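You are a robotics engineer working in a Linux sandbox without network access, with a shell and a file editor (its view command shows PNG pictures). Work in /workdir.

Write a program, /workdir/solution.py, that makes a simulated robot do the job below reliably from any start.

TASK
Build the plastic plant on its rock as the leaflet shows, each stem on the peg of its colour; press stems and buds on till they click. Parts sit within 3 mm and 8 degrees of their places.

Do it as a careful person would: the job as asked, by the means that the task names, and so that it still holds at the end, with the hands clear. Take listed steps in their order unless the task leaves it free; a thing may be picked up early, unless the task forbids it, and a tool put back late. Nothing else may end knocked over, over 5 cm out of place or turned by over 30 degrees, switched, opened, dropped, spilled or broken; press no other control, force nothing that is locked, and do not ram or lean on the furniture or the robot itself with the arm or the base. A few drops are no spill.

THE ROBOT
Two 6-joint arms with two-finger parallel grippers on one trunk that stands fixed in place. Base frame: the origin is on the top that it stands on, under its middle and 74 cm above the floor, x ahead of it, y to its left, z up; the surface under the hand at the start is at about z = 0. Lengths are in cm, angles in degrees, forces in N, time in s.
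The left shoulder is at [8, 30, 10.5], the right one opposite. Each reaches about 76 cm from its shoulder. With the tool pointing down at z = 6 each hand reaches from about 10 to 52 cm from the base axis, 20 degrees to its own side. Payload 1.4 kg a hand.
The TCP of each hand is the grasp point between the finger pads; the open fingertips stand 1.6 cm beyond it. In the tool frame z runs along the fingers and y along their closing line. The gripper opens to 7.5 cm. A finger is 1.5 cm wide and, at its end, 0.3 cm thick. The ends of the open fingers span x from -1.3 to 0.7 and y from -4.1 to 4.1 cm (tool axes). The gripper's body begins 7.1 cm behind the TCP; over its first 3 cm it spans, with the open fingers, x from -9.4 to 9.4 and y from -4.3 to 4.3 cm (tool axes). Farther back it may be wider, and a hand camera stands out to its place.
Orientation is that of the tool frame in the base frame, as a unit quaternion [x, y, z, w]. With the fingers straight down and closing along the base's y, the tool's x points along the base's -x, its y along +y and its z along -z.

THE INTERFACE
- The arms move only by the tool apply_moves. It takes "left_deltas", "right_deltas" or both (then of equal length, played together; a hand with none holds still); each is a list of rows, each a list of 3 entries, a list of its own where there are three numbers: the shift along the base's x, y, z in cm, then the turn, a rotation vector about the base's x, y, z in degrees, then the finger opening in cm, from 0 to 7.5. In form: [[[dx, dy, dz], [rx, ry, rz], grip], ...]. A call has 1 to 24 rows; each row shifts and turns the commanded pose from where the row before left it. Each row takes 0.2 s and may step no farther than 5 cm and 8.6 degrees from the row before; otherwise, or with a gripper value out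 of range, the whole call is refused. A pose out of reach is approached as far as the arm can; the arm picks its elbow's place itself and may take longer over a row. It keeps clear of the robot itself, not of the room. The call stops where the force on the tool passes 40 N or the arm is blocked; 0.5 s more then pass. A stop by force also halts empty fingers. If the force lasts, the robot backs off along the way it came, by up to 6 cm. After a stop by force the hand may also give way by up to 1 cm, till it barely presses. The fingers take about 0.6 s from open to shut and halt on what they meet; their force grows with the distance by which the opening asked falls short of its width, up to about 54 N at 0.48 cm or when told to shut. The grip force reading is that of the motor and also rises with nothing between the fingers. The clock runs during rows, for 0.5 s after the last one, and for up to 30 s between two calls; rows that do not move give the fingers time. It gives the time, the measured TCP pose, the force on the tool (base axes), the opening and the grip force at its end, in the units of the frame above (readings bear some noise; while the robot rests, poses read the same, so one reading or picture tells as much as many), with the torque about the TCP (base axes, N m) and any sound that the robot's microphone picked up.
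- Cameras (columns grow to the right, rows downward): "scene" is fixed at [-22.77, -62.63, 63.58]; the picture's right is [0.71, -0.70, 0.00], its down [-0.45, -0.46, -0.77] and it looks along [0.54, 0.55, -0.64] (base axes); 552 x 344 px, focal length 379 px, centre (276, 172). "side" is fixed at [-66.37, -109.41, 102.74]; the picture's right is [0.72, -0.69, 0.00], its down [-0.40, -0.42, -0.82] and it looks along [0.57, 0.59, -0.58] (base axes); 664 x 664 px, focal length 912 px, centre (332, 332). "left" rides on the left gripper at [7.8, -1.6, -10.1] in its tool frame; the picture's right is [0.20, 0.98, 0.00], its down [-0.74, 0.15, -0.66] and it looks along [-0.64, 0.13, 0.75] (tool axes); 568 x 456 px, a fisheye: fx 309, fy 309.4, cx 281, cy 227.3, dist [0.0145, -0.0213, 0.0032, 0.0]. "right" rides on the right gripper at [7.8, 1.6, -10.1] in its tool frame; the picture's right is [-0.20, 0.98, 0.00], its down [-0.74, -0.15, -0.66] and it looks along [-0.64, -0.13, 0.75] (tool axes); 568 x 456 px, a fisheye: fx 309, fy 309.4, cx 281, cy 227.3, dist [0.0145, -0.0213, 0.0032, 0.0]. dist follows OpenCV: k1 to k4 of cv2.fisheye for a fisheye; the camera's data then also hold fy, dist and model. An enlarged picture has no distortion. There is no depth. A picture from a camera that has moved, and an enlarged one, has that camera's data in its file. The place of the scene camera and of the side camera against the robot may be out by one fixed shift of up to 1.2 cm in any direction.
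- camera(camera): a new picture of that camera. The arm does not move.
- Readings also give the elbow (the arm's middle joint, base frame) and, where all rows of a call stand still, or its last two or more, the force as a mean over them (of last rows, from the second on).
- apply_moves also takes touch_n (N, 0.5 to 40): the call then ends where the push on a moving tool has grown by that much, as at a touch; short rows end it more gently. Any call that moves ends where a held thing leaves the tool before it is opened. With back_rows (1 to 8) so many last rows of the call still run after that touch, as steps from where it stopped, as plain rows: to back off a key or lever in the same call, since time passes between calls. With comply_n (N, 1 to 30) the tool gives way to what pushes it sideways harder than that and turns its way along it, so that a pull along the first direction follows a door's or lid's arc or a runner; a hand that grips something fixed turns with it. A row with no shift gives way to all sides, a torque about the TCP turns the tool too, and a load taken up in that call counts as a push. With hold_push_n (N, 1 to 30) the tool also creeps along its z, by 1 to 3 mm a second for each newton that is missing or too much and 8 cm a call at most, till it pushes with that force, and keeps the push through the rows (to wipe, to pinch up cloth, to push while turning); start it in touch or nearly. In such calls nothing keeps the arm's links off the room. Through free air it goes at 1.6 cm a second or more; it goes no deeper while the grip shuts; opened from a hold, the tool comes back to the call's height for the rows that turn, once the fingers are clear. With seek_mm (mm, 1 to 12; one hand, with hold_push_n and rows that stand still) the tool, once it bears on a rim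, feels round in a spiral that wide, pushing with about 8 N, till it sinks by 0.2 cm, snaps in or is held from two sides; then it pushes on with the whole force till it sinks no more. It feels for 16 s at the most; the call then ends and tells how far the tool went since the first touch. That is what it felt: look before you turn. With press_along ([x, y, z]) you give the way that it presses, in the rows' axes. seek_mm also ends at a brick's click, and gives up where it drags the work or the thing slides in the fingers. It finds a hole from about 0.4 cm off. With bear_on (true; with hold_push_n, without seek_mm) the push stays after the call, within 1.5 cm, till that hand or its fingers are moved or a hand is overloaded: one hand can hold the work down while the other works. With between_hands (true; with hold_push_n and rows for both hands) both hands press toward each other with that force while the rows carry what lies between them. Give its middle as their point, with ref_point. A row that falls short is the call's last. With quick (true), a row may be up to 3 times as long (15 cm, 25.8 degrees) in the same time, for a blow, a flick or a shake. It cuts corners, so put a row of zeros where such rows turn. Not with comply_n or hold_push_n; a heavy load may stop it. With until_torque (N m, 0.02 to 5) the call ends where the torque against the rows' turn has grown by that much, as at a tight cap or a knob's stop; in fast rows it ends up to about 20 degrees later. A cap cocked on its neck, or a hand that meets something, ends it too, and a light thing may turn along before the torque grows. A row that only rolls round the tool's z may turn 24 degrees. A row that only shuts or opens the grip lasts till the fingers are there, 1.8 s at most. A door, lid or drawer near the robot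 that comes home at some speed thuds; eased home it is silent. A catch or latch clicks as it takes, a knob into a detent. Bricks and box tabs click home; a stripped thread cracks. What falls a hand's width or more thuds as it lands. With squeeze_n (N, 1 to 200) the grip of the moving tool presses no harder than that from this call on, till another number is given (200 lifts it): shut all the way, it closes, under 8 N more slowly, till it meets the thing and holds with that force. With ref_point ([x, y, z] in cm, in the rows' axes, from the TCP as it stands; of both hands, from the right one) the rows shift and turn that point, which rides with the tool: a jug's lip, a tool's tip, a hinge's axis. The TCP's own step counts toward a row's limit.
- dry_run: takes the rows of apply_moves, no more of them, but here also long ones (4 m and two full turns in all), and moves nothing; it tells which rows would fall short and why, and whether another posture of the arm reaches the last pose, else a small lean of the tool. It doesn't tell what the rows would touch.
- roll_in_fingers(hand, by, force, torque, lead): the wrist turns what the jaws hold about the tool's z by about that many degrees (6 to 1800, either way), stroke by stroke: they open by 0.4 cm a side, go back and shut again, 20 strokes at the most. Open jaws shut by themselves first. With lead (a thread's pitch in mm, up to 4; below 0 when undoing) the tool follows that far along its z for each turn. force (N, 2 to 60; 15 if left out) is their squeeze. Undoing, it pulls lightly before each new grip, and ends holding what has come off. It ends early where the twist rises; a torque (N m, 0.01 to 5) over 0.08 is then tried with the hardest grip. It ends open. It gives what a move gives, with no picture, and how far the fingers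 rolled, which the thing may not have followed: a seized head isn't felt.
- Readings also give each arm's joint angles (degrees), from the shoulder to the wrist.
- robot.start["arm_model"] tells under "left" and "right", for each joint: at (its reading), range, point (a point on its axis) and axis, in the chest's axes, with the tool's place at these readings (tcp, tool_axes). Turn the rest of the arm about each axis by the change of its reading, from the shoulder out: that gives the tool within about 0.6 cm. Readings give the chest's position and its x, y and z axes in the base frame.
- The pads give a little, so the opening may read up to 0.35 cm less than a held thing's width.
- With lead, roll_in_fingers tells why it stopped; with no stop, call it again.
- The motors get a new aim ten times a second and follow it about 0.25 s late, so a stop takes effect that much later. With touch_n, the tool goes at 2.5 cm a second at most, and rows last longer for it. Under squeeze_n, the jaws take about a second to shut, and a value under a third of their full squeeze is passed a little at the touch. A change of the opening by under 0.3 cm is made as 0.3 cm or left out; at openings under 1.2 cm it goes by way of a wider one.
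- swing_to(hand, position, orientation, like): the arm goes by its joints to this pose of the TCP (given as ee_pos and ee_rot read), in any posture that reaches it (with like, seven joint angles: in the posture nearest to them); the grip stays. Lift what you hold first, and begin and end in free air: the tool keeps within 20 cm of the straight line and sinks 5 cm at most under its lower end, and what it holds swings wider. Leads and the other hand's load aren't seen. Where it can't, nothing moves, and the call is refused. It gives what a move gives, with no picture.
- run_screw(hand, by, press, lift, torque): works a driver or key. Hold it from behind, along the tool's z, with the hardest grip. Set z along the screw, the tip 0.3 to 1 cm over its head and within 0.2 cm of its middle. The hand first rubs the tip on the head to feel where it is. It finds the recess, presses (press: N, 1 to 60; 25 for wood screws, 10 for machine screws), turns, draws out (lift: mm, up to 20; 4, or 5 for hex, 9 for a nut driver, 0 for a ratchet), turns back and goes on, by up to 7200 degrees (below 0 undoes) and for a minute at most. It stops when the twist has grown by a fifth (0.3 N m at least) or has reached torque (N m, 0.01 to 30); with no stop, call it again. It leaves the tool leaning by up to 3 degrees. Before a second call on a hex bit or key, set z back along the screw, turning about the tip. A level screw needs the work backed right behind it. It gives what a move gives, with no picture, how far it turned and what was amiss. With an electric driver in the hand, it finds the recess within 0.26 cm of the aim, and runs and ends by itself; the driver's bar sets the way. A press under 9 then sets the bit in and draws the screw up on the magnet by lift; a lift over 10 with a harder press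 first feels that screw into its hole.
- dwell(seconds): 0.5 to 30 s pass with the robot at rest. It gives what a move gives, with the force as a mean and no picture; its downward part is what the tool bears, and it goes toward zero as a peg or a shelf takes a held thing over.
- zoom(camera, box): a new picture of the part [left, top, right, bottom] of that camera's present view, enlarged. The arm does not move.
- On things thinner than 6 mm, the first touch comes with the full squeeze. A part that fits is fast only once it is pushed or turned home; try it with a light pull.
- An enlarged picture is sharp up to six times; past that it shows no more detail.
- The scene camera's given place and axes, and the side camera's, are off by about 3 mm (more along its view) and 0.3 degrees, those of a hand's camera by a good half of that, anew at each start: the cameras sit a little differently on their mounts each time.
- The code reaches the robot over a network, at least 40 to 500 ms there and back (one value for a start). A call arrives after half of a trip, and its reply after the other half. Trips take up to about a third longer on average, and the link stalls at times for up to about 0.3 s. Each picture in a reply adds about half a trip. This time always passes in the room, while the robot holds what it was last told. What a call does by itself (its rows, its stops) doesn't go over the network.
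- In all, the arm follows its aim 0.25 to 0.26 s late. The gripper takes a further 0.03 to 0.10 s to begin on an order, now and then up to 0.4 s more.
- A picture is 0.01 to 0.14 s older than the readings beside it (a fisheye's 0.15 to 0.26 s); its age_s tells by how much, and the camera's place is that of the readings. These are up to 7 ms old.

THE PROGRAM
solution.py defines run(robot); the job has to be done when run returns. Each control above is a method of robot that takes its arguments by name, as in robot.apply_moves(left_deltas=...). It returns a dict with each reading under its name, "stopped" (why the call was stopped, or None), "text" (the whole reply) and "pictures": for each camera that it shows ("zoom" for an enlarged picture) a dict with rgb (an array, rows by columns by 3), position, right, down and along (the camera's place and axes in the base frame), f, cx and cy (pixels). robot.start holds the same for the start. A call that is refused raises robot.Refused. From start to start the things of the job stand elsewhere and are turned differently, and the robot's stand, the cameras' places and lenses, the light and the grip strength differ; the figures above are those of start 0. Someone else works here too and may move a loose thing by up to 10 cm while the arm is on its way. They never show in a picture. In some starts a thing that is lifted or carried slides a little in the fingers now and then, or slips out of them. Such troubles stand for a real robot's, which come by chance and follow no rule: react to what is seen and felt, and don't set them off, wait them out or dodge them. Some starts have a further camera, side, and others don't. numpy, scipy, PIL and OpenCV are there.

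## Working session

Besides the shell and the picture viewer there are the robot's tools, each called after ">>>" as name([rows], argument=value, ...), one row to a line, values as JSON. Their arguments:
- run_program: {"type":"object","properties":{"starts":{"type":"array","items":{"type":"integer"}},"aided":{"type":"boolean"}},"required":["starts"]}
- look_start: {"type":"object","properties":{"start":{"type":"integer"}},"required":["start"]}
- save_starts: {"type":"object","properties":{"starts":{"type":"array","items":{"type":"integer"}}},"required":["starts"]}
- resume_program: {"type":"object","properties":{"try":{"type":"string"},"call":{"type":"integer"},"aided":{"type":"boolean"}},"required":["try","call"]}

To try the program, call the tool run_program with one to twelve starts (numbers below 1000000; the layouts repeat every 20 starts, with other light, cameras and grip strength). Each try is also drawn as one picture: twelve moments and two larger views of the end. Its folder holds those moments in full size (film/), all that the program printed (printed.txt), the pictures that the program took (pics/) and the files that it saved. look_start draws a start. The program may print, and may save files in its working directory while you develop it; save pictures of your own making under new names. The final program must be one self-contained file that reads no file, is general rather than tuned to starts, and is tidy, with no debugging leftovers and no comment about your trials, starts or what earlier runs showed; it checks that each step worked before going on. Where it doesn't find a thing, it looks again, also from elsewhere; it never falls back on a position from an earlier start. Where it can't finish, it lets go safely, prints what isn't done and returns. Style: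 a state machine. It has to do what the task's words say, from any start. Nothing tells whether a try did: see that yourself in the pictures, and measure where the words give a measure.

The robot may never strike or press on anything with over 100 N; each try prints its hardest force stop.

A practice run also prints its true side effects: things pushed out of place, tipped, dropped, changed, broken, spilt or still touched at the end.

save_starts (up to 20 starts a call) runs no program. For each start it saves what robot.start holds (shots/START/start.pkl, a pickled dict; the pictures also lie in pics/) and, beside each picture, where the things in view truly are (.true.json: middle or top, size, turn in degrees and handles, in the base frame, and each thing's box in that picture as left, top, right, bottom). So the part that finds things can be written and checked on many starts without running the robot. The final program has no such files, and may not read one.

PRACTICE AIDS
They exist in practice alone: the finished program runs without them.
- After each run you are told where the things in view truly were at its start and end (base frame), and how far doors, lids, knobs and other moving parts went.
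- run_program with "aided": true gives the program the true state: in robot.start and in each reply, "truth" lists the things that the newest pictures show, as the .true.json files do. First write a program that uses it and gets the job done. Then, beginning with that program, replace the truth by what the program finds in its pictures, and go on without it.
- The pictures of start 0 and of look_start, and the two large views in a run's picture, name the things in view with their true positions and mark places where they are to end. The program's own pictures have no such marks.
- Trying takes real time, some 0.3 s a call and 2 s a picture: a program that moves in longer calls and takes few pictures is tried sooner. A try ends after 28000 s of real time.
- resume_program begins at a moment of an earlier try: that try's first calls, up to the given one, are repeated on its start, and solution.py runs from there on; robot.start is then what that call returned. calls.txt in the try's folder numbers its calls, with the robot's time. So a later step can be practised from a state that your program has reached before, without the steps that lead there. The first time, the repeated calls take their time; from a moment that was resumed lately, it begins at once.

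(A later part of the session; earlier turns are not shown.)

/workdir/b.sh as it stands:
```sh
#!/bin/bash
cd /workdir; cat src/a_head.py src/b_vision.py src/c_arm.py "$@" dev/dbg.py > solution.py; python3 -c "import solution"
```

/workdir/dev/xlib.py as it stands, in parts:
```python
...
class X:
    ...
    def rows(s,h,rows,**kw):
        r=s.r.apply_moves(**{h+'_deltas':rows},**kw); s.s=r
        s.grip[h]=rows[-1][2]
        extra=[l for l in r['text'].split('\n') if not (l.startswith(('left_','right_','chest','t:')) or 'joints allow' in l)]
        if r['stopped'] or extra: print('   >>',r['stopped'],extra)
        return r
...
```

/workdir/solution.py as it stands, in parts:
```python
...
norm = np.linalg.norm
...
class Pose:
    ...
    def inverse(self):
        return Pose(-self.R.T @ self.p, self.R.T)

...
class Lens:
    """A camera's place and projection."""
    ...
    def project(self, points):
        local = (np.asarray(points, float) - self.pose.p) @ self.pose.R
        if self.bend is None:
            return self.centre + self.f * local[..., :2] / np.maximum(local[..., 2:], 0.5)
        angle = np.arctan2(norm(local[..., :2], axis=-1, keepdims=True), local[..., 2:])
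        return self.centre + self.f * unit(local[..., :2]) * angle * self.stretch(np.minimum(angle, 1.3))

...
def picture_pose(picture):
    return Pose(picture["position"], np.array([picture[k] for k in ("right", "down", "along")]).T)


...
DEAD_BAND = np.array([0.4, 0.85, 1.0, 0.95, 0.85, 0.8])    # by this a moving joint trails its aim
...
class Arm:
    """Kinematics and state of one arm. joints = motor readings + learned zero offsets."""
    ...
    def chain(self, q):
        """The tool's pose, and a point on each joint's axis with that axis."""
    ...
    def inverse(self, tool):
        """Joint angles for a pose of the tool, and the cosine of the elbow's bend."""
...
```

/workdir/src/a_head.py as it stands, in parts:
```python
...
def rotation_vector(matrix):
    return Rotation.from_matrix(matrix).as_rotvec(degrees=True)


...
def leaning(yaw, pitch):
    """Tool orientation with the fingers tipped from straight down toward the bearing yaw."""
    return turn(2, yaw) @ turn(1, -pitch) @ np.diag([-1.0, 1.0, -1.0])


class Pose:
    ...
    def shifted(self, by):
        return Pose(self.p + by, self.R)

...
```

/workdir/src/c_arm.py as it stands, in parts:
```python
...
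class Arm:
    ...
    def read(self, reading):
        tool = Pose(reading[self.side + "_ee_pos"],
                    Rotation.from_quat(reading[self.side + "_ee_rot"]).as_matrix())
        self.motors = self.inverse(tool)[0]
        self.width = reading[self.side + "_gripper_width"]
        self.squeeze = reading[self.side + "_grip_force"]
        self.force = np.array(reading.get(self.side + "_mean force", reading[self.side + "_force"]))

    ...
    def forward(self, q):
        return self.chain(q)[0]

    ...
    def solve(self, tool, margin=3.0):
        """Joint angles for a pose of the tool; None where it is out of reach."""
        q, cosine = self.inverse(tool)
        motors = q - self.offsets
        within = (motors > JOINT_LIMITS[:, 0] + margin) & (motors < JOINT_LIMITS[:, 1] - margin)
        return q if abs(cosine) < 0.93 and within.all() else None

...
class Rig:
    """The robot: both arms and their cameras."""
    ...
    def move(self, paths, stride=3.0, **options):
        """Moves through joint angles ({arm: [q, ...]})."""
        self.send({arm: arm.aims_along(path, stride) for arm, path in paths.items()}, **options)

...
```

View /workdir/start0/pics/000_scene.png

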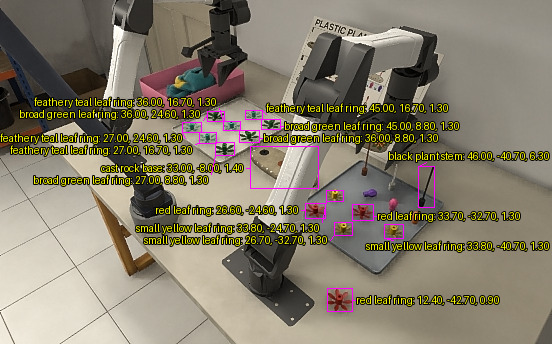

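View /workdir/start0/pics/000_side.png

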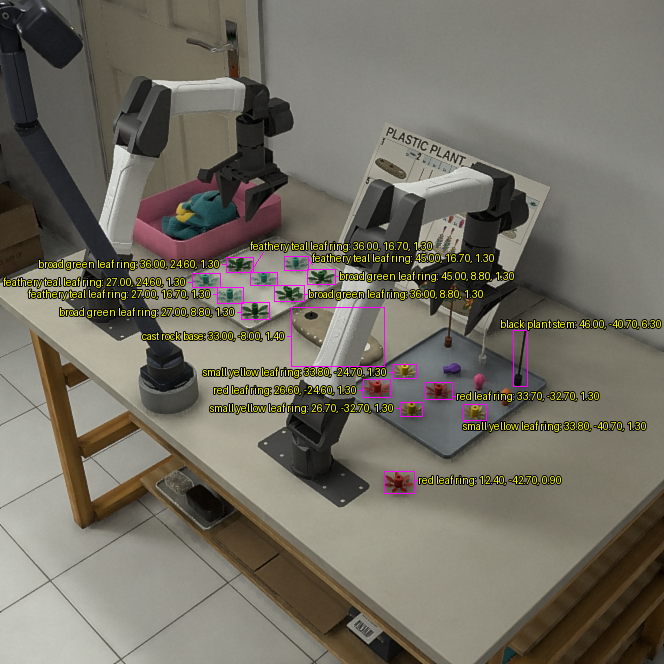

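```bash
cd /workdir && cat runs/019_start9/printed.txt | cut -c1-200 | head -60; cat dev/x3.py; ls runs; ls tmp | head -50; cat dev/m2.py dev/mv.py dev/mont.py
```

```text
{'stopped': None, 'text': "right hand would fall short: row 1, 2 (row 1: the arm would meet the robot's body; short by 2.4 cm and 3.0 degrees; no clear posture reaches the last pose from here)", 'righ
10 22 ["0:right hand would fall short: row 1, 2 (row 1: the arm would meet the robot's body; short by 2.4 cm and 3.0 degrees; no clear posture reaches the last ", "40:right hand would fall short: row 
10 5 ["0:right hand would fall short: row 1, 2 (row 1: the arm would meet the robot's body; short by 0.6 cm and 0.0 degrees; no clear posture reaches the last ", "40:right hand would fall short: row 2
10 -15 ["0:right hand would fall short: row 2 (row 2: the arm would meet the robot's body; short by 5.6 cm and 0.0 degrees; no clear posture reaches the last pos", "40:right hand would fall short: row
13 22 ["0:right hand would fall short: row 1, 2 (row 1: the arm would meet the robot's body; short by 1.2 cm and 2.0 degrees; no clear posture reaches the last ", "40:right hand would fall short: row 
13 5 ["0:right hand would fall short: row 2 (row 2: the arm would meet the robot's body; short by 6.3 cm and 0.0 degrees; no clear posture reaches the last pos", "40:right hand would fall short: row 2
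13 -15 ["0:right hand would fall short: row 2 (row 2: the arm would meet the robot's body; short by 0.8 cm and 0.0 degrees; no clear posture reaches the last pos", '40:every row is in reach', '65:ever
17 22 ["0:right hand would fall short: row 2 (row 2: the arm would meet the robot's body; short by 7.3 cm and 0.0 degrees; no clear posture reaches the last pos", '40:every row is in reach', '65:every
17 5 ["0:right hand would fall short: row 2 (row 2: the arm would meet the robot's body; short by 1.0 cm and 0.0 degrees; no clear posture reaches the last pos", '40:every row is in reach', '65:every 
17 -15 ['0:every row is in reach', '40:every row is in reach', '65:every row is in reach', '90:every row is in reach', '112:every row is in reach']
real time 9 cpu 1
def run(robot):
    rig=Rig(robot); L,R=rig.arms
    rig.move({a:[a.solve(Pose([24,-30*a.sign,16],leaning(0,10)))] for a in rig.arms})
    first=True
    for r in (10,13,17):
      for th in (22,5,-15):
        out=[]
        for dy in (0,40,65,90,112):
            g=Pose([6+r,-30,2.5],leaning(dy,th)); q=R.solve(g)
            if q is None: out.append('--'); continue
            a=R.aim; rows=[]
            for q1 in (R.solve(g.shifted(UP*8)),q):
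                if q1 is None: continue
                A,B=R.forward(a),R.forward(q1); rows.append([(B.p-A.p).tolist(),rotation_vector(B.R@A.R.T).tolist(),2.5]); a=q1
            rep=robot.dry_run(right_deltas=rows)
            if first: print({k:v for k,v in rep.items()}); first=False
            out.append(f'{dy}:'+rep['text'][:150].replace('\n',' '))
        print(r,th,out)
    yaw=-20
    rig.move({R:[R.solve(Pose([22,-12,24],leaning(30,20)))],L:[L.solve(Pose([20,2,30],leaning(-100,45)))]})
    rig.look(L)
    robot.camera(camera='scene')
    try: robot.zoom(camera='scene',box=[150,130,350,330])
    except Exception as e: print(e)
002_start6
003_start7
004_start7
005_start7
006_start2
007_start2
008_start2
009_start2
010_start2
011_start2
011_start24
011_start3
012_start2
013_start2
014_start2
015_start2
016_start2
017_start3
018_start2
019_start9
a.png
a.py
c1.txt
cal.pkl
m.png
m1.png
m2.png
m3.png
p.png
scenes0.png
scenes1.png
import sys,glob,cv2,numpy as np,os
# usage: m2.py RUNDIR-prefix list-or-range [cols] [size] [raw]
run=sorted(glob.glob(f'/workdir/runs/{sys.argv[1]}*'))[-1]
ns=[]
for t in sys.argv[2].split(','):
    a=t.split('-'); ns+=list(range(int(a[0]),int(a[-1])+1))
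cols=int(sys.argv[3]) if len(sys.argv)>3 else 4; S=int(sys.argv[4]) if len(sys.argv)>4 else 420
ims=[]
for n in ns:
    fs=[f for f in ([f'{run}/v/fit_{n:03d}.jpg'] if len(sys.argv)<6 else [])+[f'{run}/v/raw_{n:03d}.png'] if os.path.exists(f)]
    if not fs: continue
    im=cv2.imread(fs[0]); s=S/max(im.shape[:2]); im=cv2.resize(im,None,fx=s,fy=s,interpolation=cv2.INTER_AREA)
    o=np.zeros((S,S,3),np.uint8); o[:im.shape[0],:im.shape[1]]=im[:S,:S]
    if 'raw' in fs[0]: cv2.putText(o,str(n),(3,14),0,.5,(0,255,255),1)
    ims.append(o)
while len(ims)%cols: ims.append(ims[0]*0)
cv2.imwrite('/workdir/tmp/m.png',np.vstack([np.hstack(ims[i:i+cols]) for i in range(0,len(ims),cols)]))
import sys,glob,pickle,numpy as np
sys.path.insert(0,'/workdir')
import solution as S
np.set_printoptions(precision=2,suppress=True,linewidth=200)
run=sorted(glob.glob(f'/workdir/runs/{sys.argv[1]}*'))[-1]
M=pickle.load(open(run+'/moves.pkl','rb')); side=sys.argv[2]; a,b=int(sys.argv[3]),int(sys.argv[4])
arm=S.Arm(side,pickle.load(open('/workdir/shots/2/start.pkl','rb')))
for m in M:
    if m['side']==side and a<=m['n']<=b and len(m['aims']):
        pk=m['aims'][-2] if len(m['aims'])>1 else m['aims'][-1]
        print(m['n'],len(m['aims']),'want',(m['aim']-m['m0'])[3:5],'push',(pk-m['m0'])[3:5],'dm',m['m']-m['m0'],'dp',arm.forward(m['m']).p-arm.forward(m['m0']).p)
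import sys,glob,cv2,numpy as np,os
# usage: mont.py run [cols] [from] [to] [scale] [filter]
run=sorted(glob.glob(f'/workdir/runs/{int(sys.argv[1]):03d}_*'))[0]
cols=int(sys.argv[2]) if len(sys.argv)>2 else 3
a=int(sys.argv[3]) if len(sys.argv)>3 else 1
b=int(sys.argv[4]) if len(sys.argv)>4 else 99999
sc=float(sys.argv[5]) if len(sys.argv)>5 else 1
flt=sys.argv[6] if len(sys.argv)>6 else ''
fs=[f for f in glob.glob(run+'/pics/*.png') if a<=int(os.path.basename(f).split('_')[0])<=b and flt in os.path.basename(f)]
fs.sort(key=lambda f:int(os.path.basename(f).split('_')[0]))
W,H=int(568*sc),int(456*sc)
ims=[]
for f in fs:
    im=cv2.imread(f); s=min(W/im.shape[1],H/im.shape[0]); im=cv2.resize(im,None,fx=s,fy=s,interpolation=cv2.INTER_AREA)
    o=np.zeros((H,W,3),np.uint8); o[:im.shape[0],:im.shape[1]]=im[:H,:W]
    cv2.putText(o,os.path.basename(f)[:-4],(3,14),0,.5,(0,255,255),1); ims.append(o)
while len(ims)%cols: ims.append(ims[0]*0)
cv2.imwrite('/workdir/tmp/m.png',np.vstack([np.hstack(ims[i:i+cols]) for i in range(0,len(ims),cols)]))
print(len(fs))
```

```bash
cd /workdir && for r in runs/*; do echo $r $(ls $r/pics/*.png | wc -l) $(ls $r/pics | grep -v zoom | grep png | tr '\n' ' ' | cut -c1-200); done; python3 dev/mont.py 17 3 0 12 0.8
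```

```text
runs/002_start6 4 000_left.png 000_right.png 000_scene.png 000_side.png
runs/003_start7 6 000_left.png 000_right.png 000_scene.png 000_side.png 002_scene.png
runs/004_start7 22 000_left.png 000_right.png 000_scene.png 000_side.png 002_scene.png 011_side.png
runs/005_start7 18 000_left.png 000_right.png 000_scene.png 000_side.png 020_left.png 033_right.png
runs/006_start2 4 000_left.png 000_right.png 000_scene.png 000_side.png
runs/007_start2 20 000_left.png 000_right.png 000_scene.png 000_side.png 008_left.png 013_left.png 017_left.png 021_left.png 023_side.png 027_left.png 030_left.png 041_left.png
runs/008_start2 44 000_left.png 000_right.png 000_scene.png 000_side.png 007_left.png 012_left.png 017_left.png 020_left.png 022_side.png 026_left.png 030_left.png 039_left.png 045_left.png 054_right.png 071_right.png 0
runs/009_start2 21 000_left.png 000_right.png 000_scene.png 000_side.png 009_left.png 013_left.png 018_left.png 023_left.png 028_scene.png 030_side.png
runs/010_start2 89 000_left.png 000_right.png 000_scene.png 000_side.png 005_left.png
runs/011_start2 56 000_left.png 000_right.png 000_scene.png 000_side.png 005_left.png 008_left.png 010_left.png 013_left.png 015_left.png 018_left.png 020_left.png 023_left.png 025_left.png 028_left.png 031_left.png 034
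runs/011_start24 56 000_left.png 000_right.png 000_scene.png 000_side.png 005_left.png 008_left.png 010_left.png 013_left.png 015_left.png 018_left.png 020_left.png 023_left.png 026_left.png 028_left.png 031_left.png 033
runs/011_start3 56 000_left.png 000_right.png 000_scene.png 000_side.png 005_left.png 007_left.png 010_left.png 013_left.png 015_left.png 018_left.png 020_left.png 023_left.png 025_left.png 028_left.png 030_left.png 033
runs/012_start2 24 000_left.png 000_right.png 000_scene.png 000_side.png
runs/013_start2 30 000_left.png 000_right.png 000_scene.png 000_side.png
runs/014_start2 28 000_left.png 000_right.png 000_scene.png 000_side.png
runs/015_start2 4 000_left.png 000_right.png 000_scene.png 000_side.png
runs/016_start2 95 000_left.png 000_right.png 000_scene.png 000_side.png 052_left.png 093_right.png 141_left.png 188_left.png
runs/017_start3 4 000_left.png 000_right.png 000_scene.png 000_side.png
runs/018_start2 4 000_left.png 000_right.png 000_scene.png 000_side.png
runs/019_start9 7 000_left.png 000_right.png 000_scene.png 000_side.png 045_left.png 046_scene.png
4
```

View /workdir/tmp/scenes0.png

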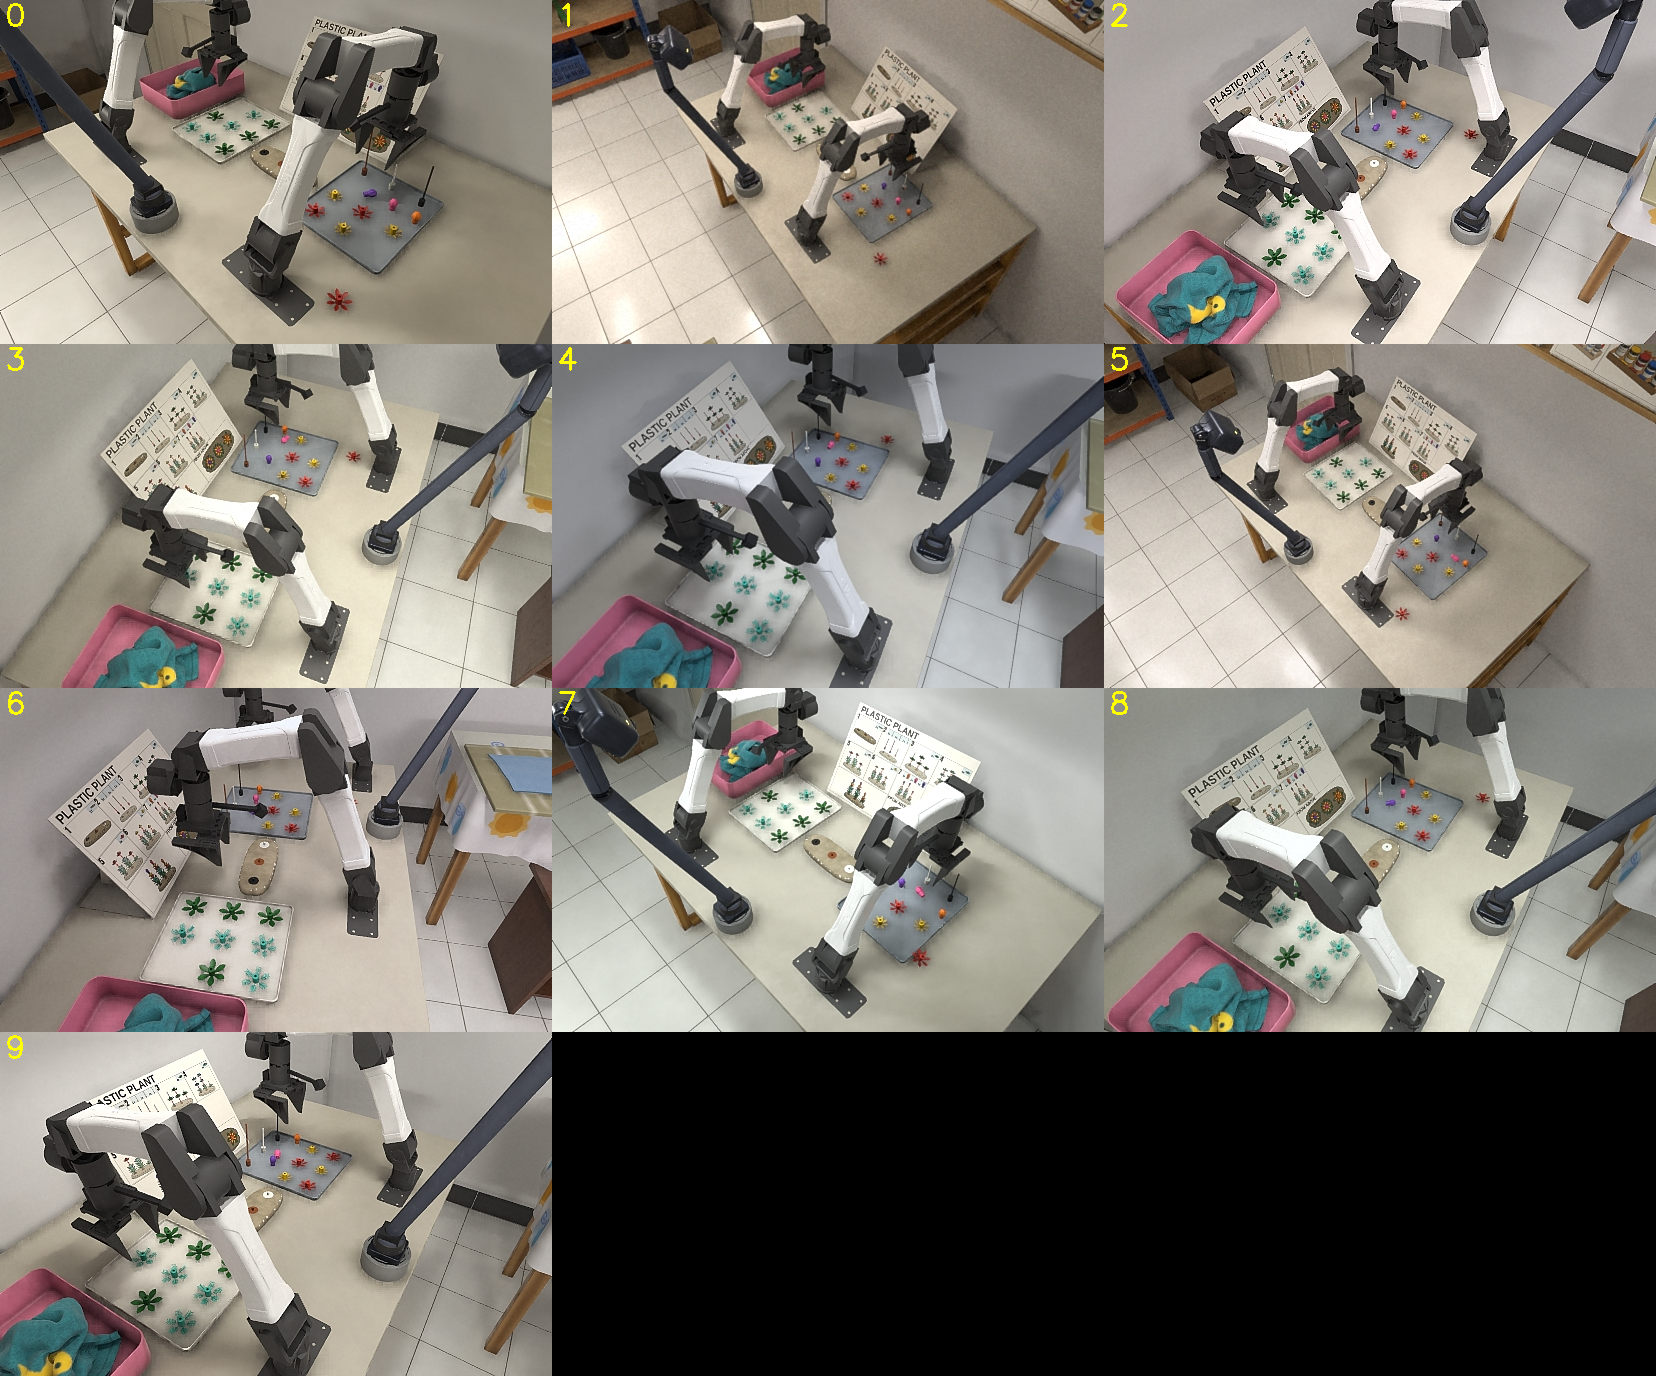

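```bash
cd /workdir && python3 - <<'E'
import re
for l in open('runs/019_start9/printed.txt').read().split('\n')[1:10]:
    a,b,rest=l.split(' ',2); L=eval(rest)
    print(a,b,[ (x.split(':')[0]+(':OK' if 'every' in x else ':'+','.join(re.findall(r'row [\d, ]+ \(|short by [\d.]+',x)) if ':' in x else '')) for x in L])
E
python3 - <<'E'
import cv2,numpy as np
a=[cv2.imread('/workdir/runs/'+f) for f in ('019_start9/pics/045_left.png','016_start2/pics/188_left.png','016_start2/pics/000_right.png')]
cv2.imwrite('/workdir/tmp/m.png',np.hstack(a))
E
```

```text
10 22 ['0:row 1, 2 (,short by 2.4', '40:row 2 (,short by 7.4', '65:row 1, 2 (,short by 0.9', '90:row 1 (,short by 5.3', '--']
10 5 ['0:row 1, 2 (,short by 0.6', '40:row 2 (,short by 5.9', '65:row 1, 2 (,short by 0.9', '90:row 1, 2 (,short by 1.3', '112:row 1 (,short by 5.4']
10 -15 ['0:row 2 (,short by 5.6', '40:row 2 (,short by 4.4', '65:row 1, 2 (,short by 0.7', '90:row 1, 2 (,short by 0.8', '112:row 1 (,short by 5.3']
13 22 ['0:row 1, 2 (,short by 1.2', '40:row 2 (,short by 4.1', '65:row 2 (,short by 5.4', '90:row 2 (,short by 3.1', '--']
13 5 ['0:row 2 (,short by 6.3', '40:row 2 (,short by 1.2', '65:OK', '90:row 2 (,short by 3.1', '112:row 2 (,short by 5.5']
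13 -15 ['0:row 2 (,short by 0.8', '40:OK', '65:OK', '90:OK', '112:row 2 (,short by 6.9']
17 22 ['0:row 2 (,short by 7.3', '40:OK', '65:OK', '90:OK', '--']
17 5 ['0:row 2 (,short by 1.0', '40:OK', '65:OK', '90:OK', '112:OK']
17 -15 ['0:OK', '40:OK', '65:OK', '90:OK', '112:OK']
```

View /workdir/tmp/m.png

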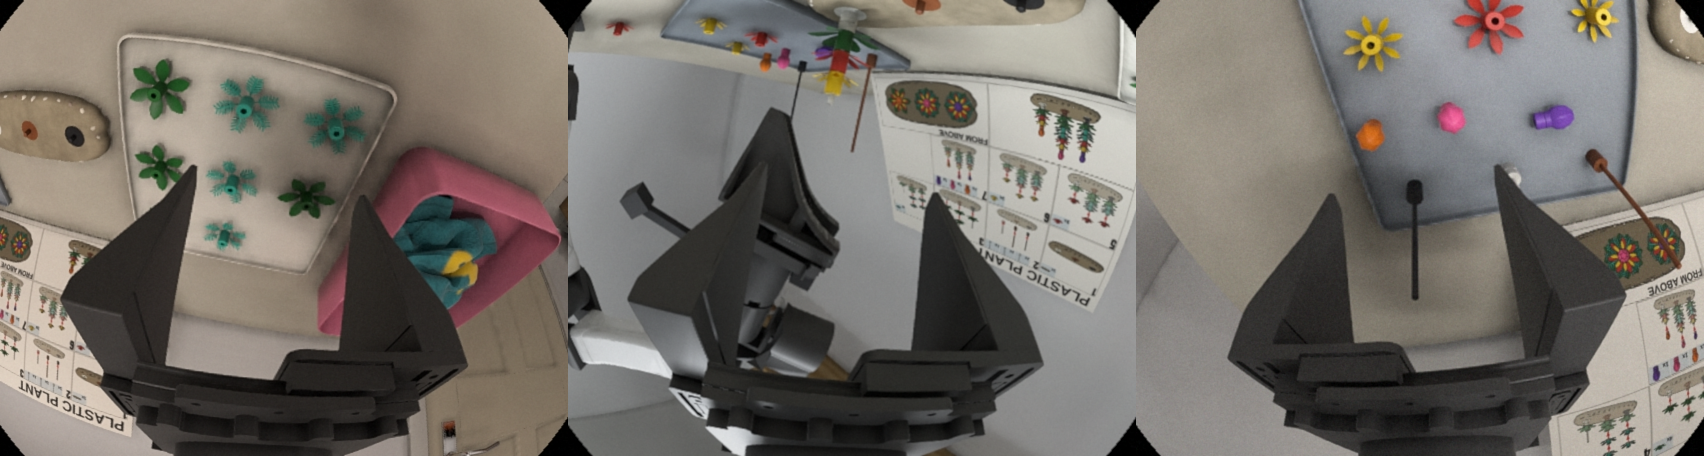

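```bash
cd /workdir && cat > dev/x3.py <<'E'
def run(robot):
    rig=Rig(robot); L,R=rig.arms
    rig.move({a:[a.solve(Pose([24,-30*a.sign,16],leaning(0,10)))] for a in rig.arms})
    import re
    for r in (9.5,10.5,12):
      for th in (-15,-22,-28,-34):
        out=[]
        for dy in (-90,-70,-50,-30,0,30,50,70,90):
            g=Pose([6+r,-30,2.5],leaning(dy,th)); q=R.solve(g)
            if q is None: out.append('  --'); continue
            a=R.aim; rows=[]
            for q1 in (R.solve(g.shifted([8,0,4])),q):
                if q1 is None: continue
                A,B=R.forward(a),R.forward(q1); rows.append([(B.p-A.p).tolist(),rotation_vector(B.R@A.R.T).tolist(),2.5]); a=q1
            t=robot.dry_run(right_deltas=rows)['text']
            out.append('  OK' if 'every' in t else ('*' if 'row 1' in t else ' ')+re.findall(r'short by ([\d.]+)',t)[0])
        print(r,th,*out)
E
./b.sh dev/x3.py
```

```text
(no output)
```

>>> run_program(starts=[9])

```text
start 9: the program ran to its end; ended at 19 s after 109 calls; force stops 0; side effects: none; picture: runs/020_start9/film.png
truly, at the start (base frame, cm): cast rock base middle [33.0, 2.0, 1.4], turned -90.0 degrees; broad green leaf ring middle [45.0, 18.8, 1.3], turned 90.0 degrees; feathery teal leaf ring middle [45.0, 26.7, 1.3], turned 113.0 degrees; feathery teal leaf ring middle [36.0, 26.7, 1.3], turned 136.0 degrees; red leaf ring middle [33.7, -22.7, 1.3], turned 159.0 degrees; small yellow leaf ring middle [33.8, -30.7, 1.3], turned -178.0 degrees; broad green leaf ring middle [36.0, 34.6, 1.3], turned 101.0 degrees; broad green leaf ring middle [36.0, 18.8, 1.3], turned 124.0 degrees; feathery teal leaf ring middle [27.0, 34.6, 1.3], turned 147.0 degrees; feathery teal leaf ring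 middle [27.0, 26.7, 1.3], turned 170.0 degrees; red leaf ring middle [26.6, -30.7, 1.3], turned -167.0 degrees; small yellow leaf ring middle [33.8, -14.7, 1.3], turned -144.0 degrees; broad green leaf ring middle [27.0, 18.8, 1.3], turned 112.0 degrees; red leaf ring middle [26.6, -14.6, 1.3], turned 135.0 degrees; small yellow leaf ring middle [26.7, -22.7, 1.3], turned 158.0 degrees; black plant stem middle [46.0, -30.7, 6.3], turned -90.0 degrees
truly, at the end (base frame, cm): cast rock base middle [33.0, 2.0, 1.4], turned -90.0 degrees; broad green leaf ring middle [45.0, 18.8, 1.3], turned 90.0 degrees; feathery teal leaf ring middle [45.0, 26.7, 1.3], turned 113.0 degrees; feathery teal leaf ring middle [36.0, 26.7, 1.3], turned 136.0 degrees; red leaf ring middle [33.7, -22.7, 1.3], turned 159.0 degrees; small yellow leaf ring middle [33.8, -30.7, 1.3], turned -178.0 degrees; broad green leaf ring middle [36.0, 34.6, 1.3], turned 101.0 degrees; broad green leaf ring middle [36.0, 18.8, 1.3], turned 124.0 degrees; feathery teal leaf ring middle [27.0, 34.6, 1.3], turned 147.0 degrees; feathery teal leaf ring middle [27.0, 26.7, 1.3], turned 170.0 degrees; red leaf ring middle [26.6, -30.7, 1.3], turned -167.0 degrees; small yellow leaf ring middle [33.8, -14.7, 1.3], turned -144.0 degrees; broad green leaf ring middle [27.0, 18.8, 1.3], turned 112.0 degrees; red leaf ring middle [26.6, -14.6, 1.3], turned 135.0 degrees; small yellow leaf ring middle [26.7, -22.7, 1.3], turned 158.0 degrees; black plant stem middle [46.0, -30.7, 6.3], turned -90.0 degrees
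9.5 -15  3.9  2.2   OK   OK  3.4  3.7  2.1  2.4  3.6
9.5 -22  3.6  1.3   OK   OK  2.1  2.5  1.8  1.5  3.3
9.5 -28  3.1   OK   OK   OK  1.1  1.5  1.4  0.6  3.0
9.5 -34  2.7   OK   OK   OK   OK  0.6  1.0   OK  2.6
10.5 -15  2.6  0.8   OK   OK  2.5  2.9  1.1  1.3  2.5
10.5 -22  2.4   OK   OK   OK  1.2  1.6  1.0   OK  2.2
10.5 -28  1.9   OK   OK   OK   OK  0.5  0.6   OK  1.8
10.5 -34  1.5   OK   OK   OK   OK   OK   OK   OK  1.4
12 -15  1.0   OK   OK   OK  1.3  1.6   OK   OK  0.6
12 -22  0.7   OK   OK   OK   OK   OK   OK   OK   OK
12 -28   OK   OK   OK   OK   OK   OK   OK   OK   OK
12 -34   OK   OK   OK   OK   OK   OK   OK   OK   OK
real time 16 cpu 1
```

```bash
cd /workdir && cat > dev/s1.py <<'E'
import sys,pickle,re,numpy as np
sys.path.insert(0,'/workdir')
from solution import *
st=pickle.load(open('/workdir/shots/9/start.pkl','rb')); R=Arm('right',st)
data=[]
for l in open('runs/019_start9/printed.txt').read().split('\n')[1:10]:
    a,b,rest=l.split(' ',2)
    for x in eval(rest):
        if ':' in x and ('every' in x or '2 (' in x): data.append((float(a),float(b),float(x.split(':')[0]),0 if 'every' in x else 1))
for l in open('runs/020_start9/printed.txt').read().split('\n')[:12]:
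    t=l.split()
    for dy,v in zip((-90,-70,-50,-30,0,30,50,70,90),t[2:]): data.append((float(t[0]),float(t[1]),dy,0 if v=='OK' else 1))
def box(lo,hi,step=1.0):
    return np.stack(np.meshgrid(*[np.linspace(a,b,int((b-a)/step)+2) for a,b in zip(lo,hi)]),-1).reshape(-1,3)
parts={'cam':box((6.3,-.4,-13),(9.6,3.6,-8.3)),'body':box((-9.9,-4.6,-10),(1.5,4.6,-6))}
rows=[]
for r,th,dy,bad in data:
    g=Pose([6+r,-30,2.5],leaning(dy,th)); q=R.solve(g,0); _,pl,_=R.chain(q)
    out=[]
    for k,c in parts.items():
        w=g@c; d=norm(w[:,:2]-R.base[:2],axis=1); col=np.maximum(d,w[:,2]-14+5).min()
        seg=pl[1]+np.linspace(0,1,20)[:,None]*(pl[2]-pl[1]); ua=norm(w[:,None]-seg,axis=-1).min()
        out+=[col,ua]
    rows.append((min(out),bad,r,th,dy,*out))
rows.sort()
for x in rows:
    if 4.5<x[0]<9: print(np.round(x,1))
E
python3 dev/s1.py | head -120
```

```text
[  4.5   1.   10.  -15.   65.    5.5   4.7   6.2   4.5]
[  4.6   0.   10.5 -22.  -30.    5.9   4.6  10.    8.2]
[  4.7   1.   10.5 -28.  -90.   10.1   9.3   6.1   4.7]
[  4.7   1.   10.5 -28.   90.    6.9   6.2   6.1   4.7]
[ 4.7  1.  17.   5.   0.   6.3  4.7 14.6 12.8]
[  4.7   0.   12.  -28.   50.    6.4   4.7  10.3   8.5]
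[  4.7   0.   12.  -28.    0.    7.4   4.7  13.5  11.7]
[  4.7   0.   12.  -22.   50.    5.9   4.7   9.7   8. ]
[  4.8   1.   10.5 -15.  -70.    9.5   8.6   6.4   4.8]
[  4.8   1.   10.5 -15.   70.    6.3   5.5   6.4   4.8]
[  4.8   0.   12.  -34.   50.    7.1   4.8  10.9   9.1]
[  4.8   0.   10.5 -28.  -30.    6.6   4.8  10.6   8.9]
[  4.8   0.   12.  -15.   50.    5.6   4.8   9.1   7.3]
[  4.9   0.    9.5 -28.  -70.    8.5   7.6   6.4   4.9]
[  4.9   1.   10.5 -34.  -90.   10.1   9.    6.3   4.9]
[  4.9   1.   10.5 -34.   90.    6.9   5.8   6.3   4.9]
[  5.    0.   10.5 -34.   70.    6.3   5.    7.8   6.2]
[  5.1   0.    9.5 -15.  -50.    6.9   6.2   6.8   5.1]
[  5.1   0.   10.5 -34.  -30.    7.6   5.1  11.2   9.5]
[  5.2   0.   12.  -34.    0.    8.7   5.2  14.1  12.2]
[  5.3   0.   10.5 -28.   70.    6.3   5.3   7.3   5.8]
[ 5.3  1.  13.  22.  65.   8.9  7.8  7.2  5.3]
[  5.3   0.   10.5 -22.  -70.    9.5   8.5   6.9   5.3]
[  5.3   0.   10.5 -22.   70.    6.3   5.3   6.9   5.3]
[  5.3   0.   12.  -15.  -30.    6.5   5.3  10.6   8.8]
[  5.4   0.    9.5 -34.  -70.    8.5   7.4   6.9   5.4]
[  5.5   1.   13.    5.  112.   14.6  13.3   7.5   5.5]
[  5.6   1.   13.  -15.  112.   11.4  11.5   7.5   5.6]
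[  5.7   0.   12.  -22.  -30.    7.3   5.7  11.3   9.6]
[  5.8   0.   10.5 -28.  -70.    9.5   8.5   7.3   5.8]
[  5.8   0.    9.5 -22.  -50.    6.9   6.2   7.5   5.8]
[  5.8   1.   12.  -15.  -90.   11.9  11.3   7.4   5.8]
[  5.8   1.   12.  -15.   90.    8.8   8.6   7.4   5.8]
[  5.9   0.   12.  -22.   90.    8.5   8.    7.5   5.9]
[  5.9   1.   12.  -22.  -90.   11.7  11.    7.5   5.9]
[  5.9   0.   12.  -28.  -30.    8.1   5.9  12.   10.2]
[ 5.9  0.  17.  22.  40.   7.3  5.9 10.1  8.2]
[ 6.   0.  13.   5.  65.   8.3  7.1  7.8  6. ]
[  6.    0.   10.5 -15.  -50.    7.7   6.9   7.7   6. ]
[  6.    0.    9.5 -34.  -50.    7.4   6.    8.7   7. ]
[  6.1   0.   12.  -28.  -90.   11.6  10.6   7.6   6.1]
[  6.1   0.   12.  -28.   90.    8.4   7.5   7.6   6.1]
[  6.1   0.    9.5 -28.  -50.    7.1   6.1   8.1   6.4]
[  6.1   0.   12.  -34.   70.    7.7   6.1   9.1   7.5]
[  6.2   0.   12.  -34.  -30.    9.    6.2  12.6  10.8]
[  6.2   0.   12.  -15.  -70.   10.9   9.8   7.9   6.2]
[  6.2   0.   12.  -15.   70.    7.7   6.7   7.9   6.2]
[  6.2   0.   10.5 -34.  -70.    9.5   8.2   7.8   6.2]
[ 6.3  0.  17.   5.  40.   7.7  6.3 12.4 10.5]
[  6.3   0.   12.  -34.  -90.   11.6  10.3   7.7   6.3]
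[  6.3   0.   12.  -34.   90.    8.4   7.1   7.7   6.3]
[ 6.4  1.  13.  22.  90.  13.  11.7  8.4  6.4]
[ 6.5  1.  13.   5.  90.  11.7 10.5  8.4  6.5]
[  6.5   0.   12.  -28.   70.    7.7   6.5   8.7   7.1]
[  6.6   0.   12.  -22.   70.    7.7   6.6   8.3   6.7]
[  6.6   0.   10.5 -22.  -50.    7.7   6.9   8.4   6.6]
[  6.7   0.   12.  -22.  -70.   10.9   9.8   8.3   6.7]
[  6.7   0.   10.5 -34.  -50.    8.4   6.7   9.5   7.8]
[  6.8   0.   13.  -15.   90.    9.8   9.4   8.4   6.8]
[  6.8   0.   10.5 -28.  -50.    8.    6.8   8.9   7.2]
[  7.1   0.   13.  -15.   65.    8.2   7.1   9.1   7.4]
[  7.1   0.   12.  -28.  -70.   10.9   9.7   8.7   7.1]
[  7.3   0.   12.  -15.  -50.    8.8   8.    9.1   7.3]
[  7.5   0.   17.  -15.   40.    9.4   7.5  14.6  12.7]
[  7.5   0.   12.  -34.  -70.   10.9   9.3   9.1   7.5]
[  7.5   0.   17.  -15.    0.    9.9   7.5  17.1  15.2]
[  7.8   0.   12.  -34.  -50.    9.8   7.8  10.9   9.1]
[  7.8   0.   12.  -28.  -50.    9.3   7.8  10.3   8.5]
[  7.9   0.   12.  -22.  -50.    9.    7.9   9.7   8. ]
```

```bash
cd /workdir && python3 - <<'E'
import cv2,pickle,numpy as np,sys
sys.path.insert(0,'.')
from solution import *
ims=[]
for s,ry in ((0,-8),(7,-3),(2,2),(6,22)):
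    st=pickle.load(open(f'shots/{s}/start.pkl','rb'))
    for cam in ('scene','left'):
        p=st['pictures'][cam]; L=Lens(p,picture_pose(p)); im=cv2.resize(p['rgb'][...,::-1],None,fx=1.5,fy=1.5)
        for z,c in((0,(0,255,0)),(8,(255,255,0))):
            for x in range(15,55,5):
                u=L.project(np.array([x,ry+39,z]))*1.5; cv2.circle(im,tuple(int(v) for v in u),2,c,-1)
        o=np.zeros((516,830,3),np.uint8); h=min(516,im.shape[0]); w=min(830,im.shape[1]); o[:h,:w]=im[:h,:w]; ims.append(o)
cv2.imwrite('tmp/m.png',np.vstack([np.hstack([ims[0],ims[2]]),np.hstack([ims[4],ims[6]])]))
E
```

```text
(no output)
```

View /workdir/tmp/m.png

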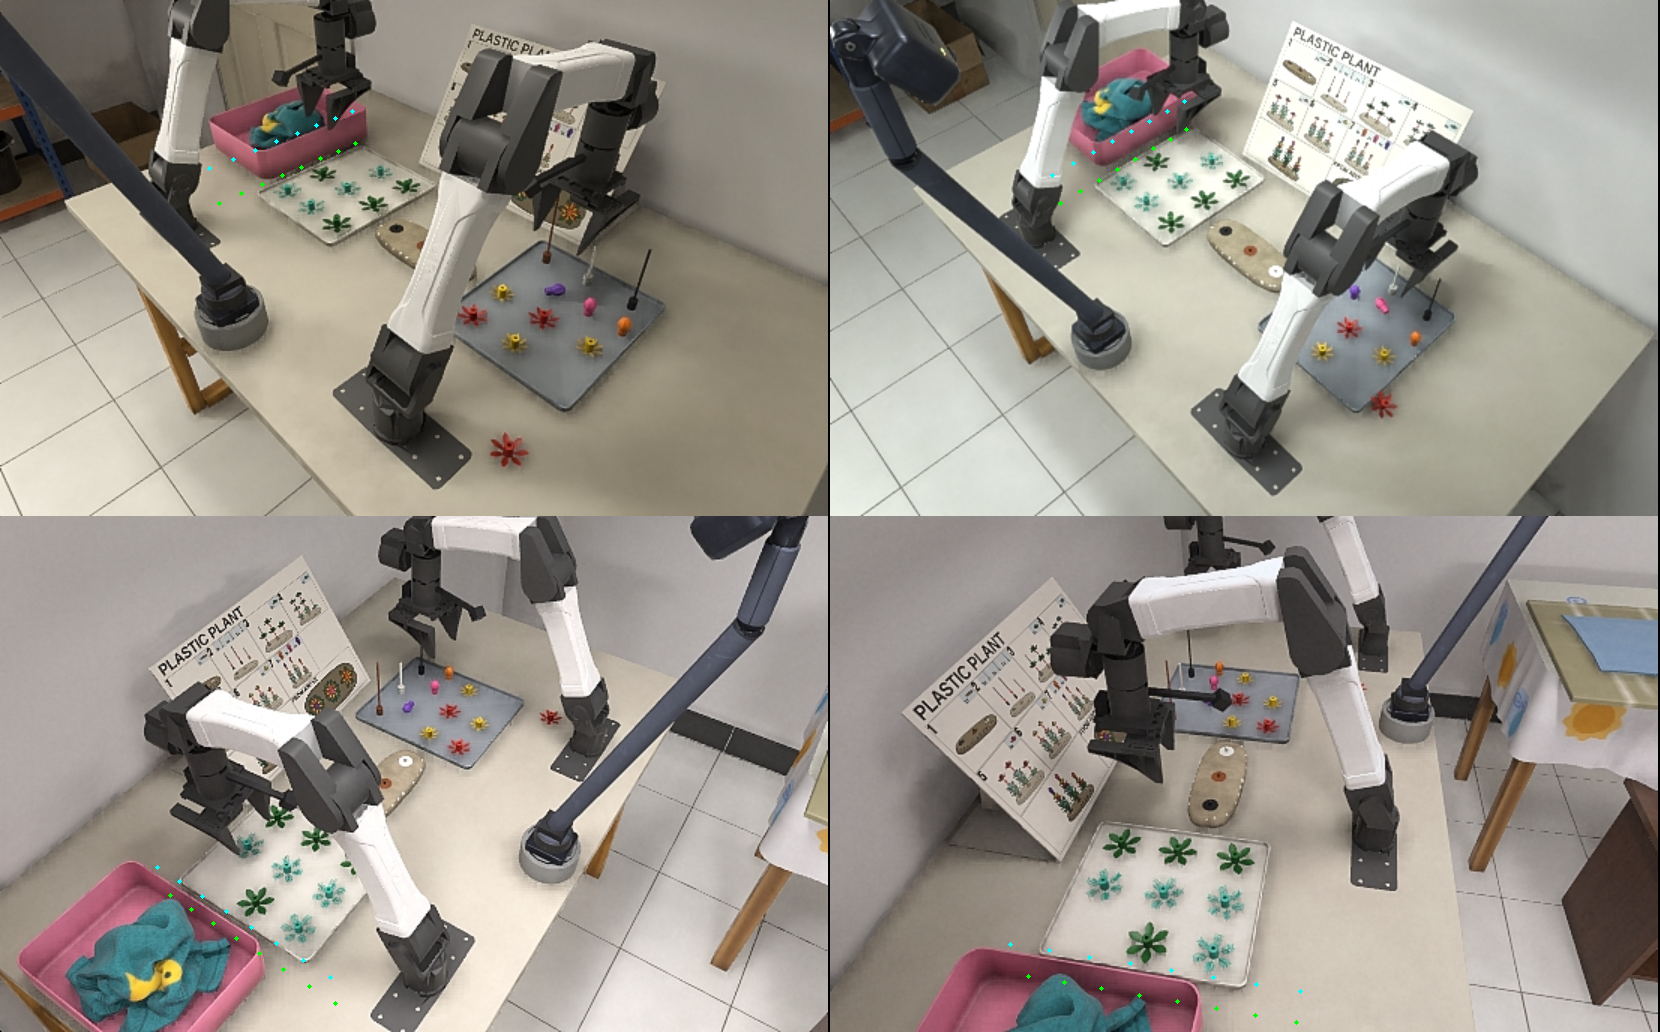

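```bash
cd /workdir && python3 - <<'E'
import numpy as np,pickle,sys
sys.path.insert(0,'.')
from solution import *
np.set_printoptions(precision=1,suppress=True,linewidth=200)
R=Arm('right',pickle.load(open('shots/9/start.pkl','rb')))
for r,z,th in((22,20,25),(20,22,30),(22,25,25),(22,25,30),(26,26,30),(30,30,50),(24,22,20),(22,16,-10),(20,14,-15),(18,17,0),(20,18,5),(16,14,-10),(39,17.5,0),(39,17.5,10),(39,12,0)):
    t=Pose([6+r,-30,z],leaning(0,th)); q,c=R.inverse(t); cam=(t@R.mount).p-[6,-30,0]
    print(r,z,th,q,round(c,2),'cam',cam,'elbow',R.chain(q)[1][2])
# shake bias from the earlier runs
import glob
for run in sorted(glob.glob('runs/01[78]*')):
    M=pickle.load(open(run+'/moves.pkl','rb')); out={}
    for m in M:
        A=m['aims']
        if len(A)>=7:
            d=(A-m['aim'])[:,3:5]/DEAD_BAND[3:5]
            for j in(0,1):
                if abs(d[:,j]).max()>1 and (d[0,j]*d[1,j]<0): out.setdefault((m['side'],j,len(A),round(d[0,j],1),round(d[-2,j],1)),[]).append((m['m']-m['aim'])[3+j])
    for k,v in sorted(out.items()): print(run[5:8],k,len(v),np.round(np.mean(v),2),np.round(np.std(v),2))
E
```

```text
22 20 25 [  0.  -21.9 105.6  71.3  90.    0. ] -0.03 cam [10.6  1.6 25.8] elbow [ -1.9 -30.   35. ]
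20 22 30 [  0.  -28.8 105.7  73.1  90.    0. ] -0.03 cam [ 8.2  1.6 26.8] elbow [ -4.7 -30.   33.6]
22 25 25 [  0.  -17.2  90.1  82.1  90.    0. ] 0.24 cam [10.6  1.6 30.8] elbow [  0.2 -30.   35.7]
22 25 30 [  0.  -21.8  94.5  77.3  90.    0. ] 0.16 cam [10.2  1.6 29.8] elbow [ -1.8 -30.   35. ]
26 26 30 [  0.  -13.   86.3  76.7  90.    0. ] 0.3 cam [14.2  1.6 30.8] elbow [  2.1 -30.   36.2]
30 30 50 [  0.  -19.7  91.2  58.5  90.    0. ] 0.22 cam [17.2  1.6 30.5] elbow [ -0.9 -30.   35.3]
24 22 20 [  0.  -11.7  92.7  79.   90.    0. ] 0.19 cam [13.2  1.6 28.8] elbow [  2.6 -30.   36.3]
22 16 -10 [ 0.   7.4 91.3 91.3 90.   0. ] 0.22 cam [16.   1.6 27.3] elbow [ 11.4 -30.   36.7]
20 14 -15 [ 0.   7.1 98.1 89.8 90.   0. ] 0.1 cam [15.1  1.6 25.8] elbow [ 11.3 -30.   36.7]
18 17 0 [  0.   -9.6 103.1  86.5  90.    0. ] 0.01 cam [10.2  1.6 27.1] elbow [  3.6 -30.   36.5]
20 18 5 [ 0.  -9.3 99.8 84.5 90.   0. ] 0.07 cam [11.3  1.6 27.4] elbow [  3.7 -30.   36.5]
16 14 -10 [  0.   -5.9 109.3  86.6  90.    0. ] -0.1 cam [10.   1.6 25.3] elbow [  5.3 -30.   36.8]
39 17.5 0 [  0.   53.1  13.8 113.1  90.    0. ] 1.01 cam [31.2  1.6 27.6] elbow [ 29.1 -30.   26.3]
39 17.5 10 [ 0.  30.8 52.6 86.6 90.   0. ] 0.78 cam [29.5  1.6 26.1] elbow [ 21.5 -30.   33.2]
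39 12 0 [ 0.  39.3 52.8 87.9 90.   0. ] 0.78 cam [31.2  1.6 22.1] elbow [ 24.7 -30.   30.9]
017 ('left', 0, 12, np.float64(-0.4), np.float64(1.0)) 1 0.1 0.0
017 ('left', 0, 12, np.float64(-0.2), np.float64(1.0)) 1 0.39 0.0
017 ('left', 0, 12, np.float64(0.3), np.float64(-1.0)) 1 0.08 0.0
017 ('left', 0, 13, np.float64(-0.3), np.float64(1.0)) 1 0.11 0.0
017 ('left', 0, 13, np.float64(-0.2), np.float64(1.0)) 1 0.01 0.0
017 ('left', 0, 13, np.float64(-0.0), np.float64(1.0)) 1 0.6 0.0
017 ('left', 0, 13, np.float64(0.3), np.float64(-1.0)) 1 0.18 0.0
017 ('right', 0, 12, np.float64(-0.6), np.float64(1.0)) 3 0.2 0.04
017 ('right', 0, 12, np.float64(-0.3), np.float64(1.0)) 1 0.13 0.0
017 ('right', 0, 12, np.float64(0.1), np.float64(-1.0)) 1 0.33 0.0
017 ('right', 0, 13, np.float64(-0.5), np.float64(1.0)) 1 0.1 0.0
017 ('right', 0, 13, np.float64(-0.4), np.float64(1.0)) 1 0.49 0.0
017 ('right', 0, 13, np.float64(-0.3), np.float64(1.0)) 1 -0.12 0.0
017 ('right', 0, 13, np.float64(-0.1), np.float64(1.0)) 1 0.14 0.0
017 ('right', 0, 13, np.float64(0.0), np.float64(-1.0)) 1 0.2 0.0
018 ('left', 0, 9, np.float64(4.0), np.float64(-1.4)) 14 0.32 0.11
018 ('left', 0, 13, np.float64(3.0), np.float64(-1.2)) 14 0.38 0.22
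018 ('left', 0, 13, np.float64(4.0), np.float64(-1.2)) 14 0.31 0.24
018 ('left', 0, 19, np.float64(3.5), np.float64(-1.2)) 14 0.3 0.2
018 ('left', 1, 9, np.float64(4.0), np.float64(-1.4)) 14 0.09 0.1
018 ('left', 1, 13, np.float64(3.0), np.float64(-1.2)) 14 0.21 0.09
018 ('left', 1, 13, np.float64(4.0), np.float64(-1.2)) 14 0.01 0.06
018 ('left', 1, 19, np.float64(3.5), np.float64(-1.2)) 14 -0.01 0.11
018 ('right', 0, 9, np.float64(4.0), np.float64(-1.4)) 14 -0.06 0.15
018 ('right', 0, 13, np.float64(3.0), np.float64(-1.2)) 14 0.21 0.15
018 ('right', 0, 13, np.float64(4.0), np.float64(-1.2)) 14 -0.11 0.2
018 ('right', 0, 19, np.float64(3.5), np.float64(-1.2)) 14 -0.08 0.16
018 ('right', 1, 9, np.float64(4.0), np.float64(-1.4)) 14 0.2 0.09
018 ('right', 1, 13, np.float64(3.0), np.float64(-1.2)) 14 0.16 0.11
018 ('right', 1, 13, np.float64(4.0), np.float64(-1.2)) 14 0.06 0.07
018 ('right', 1, 19, np.float64(3.5), np.float64(-1.2)) 14 0.19 0.1
```

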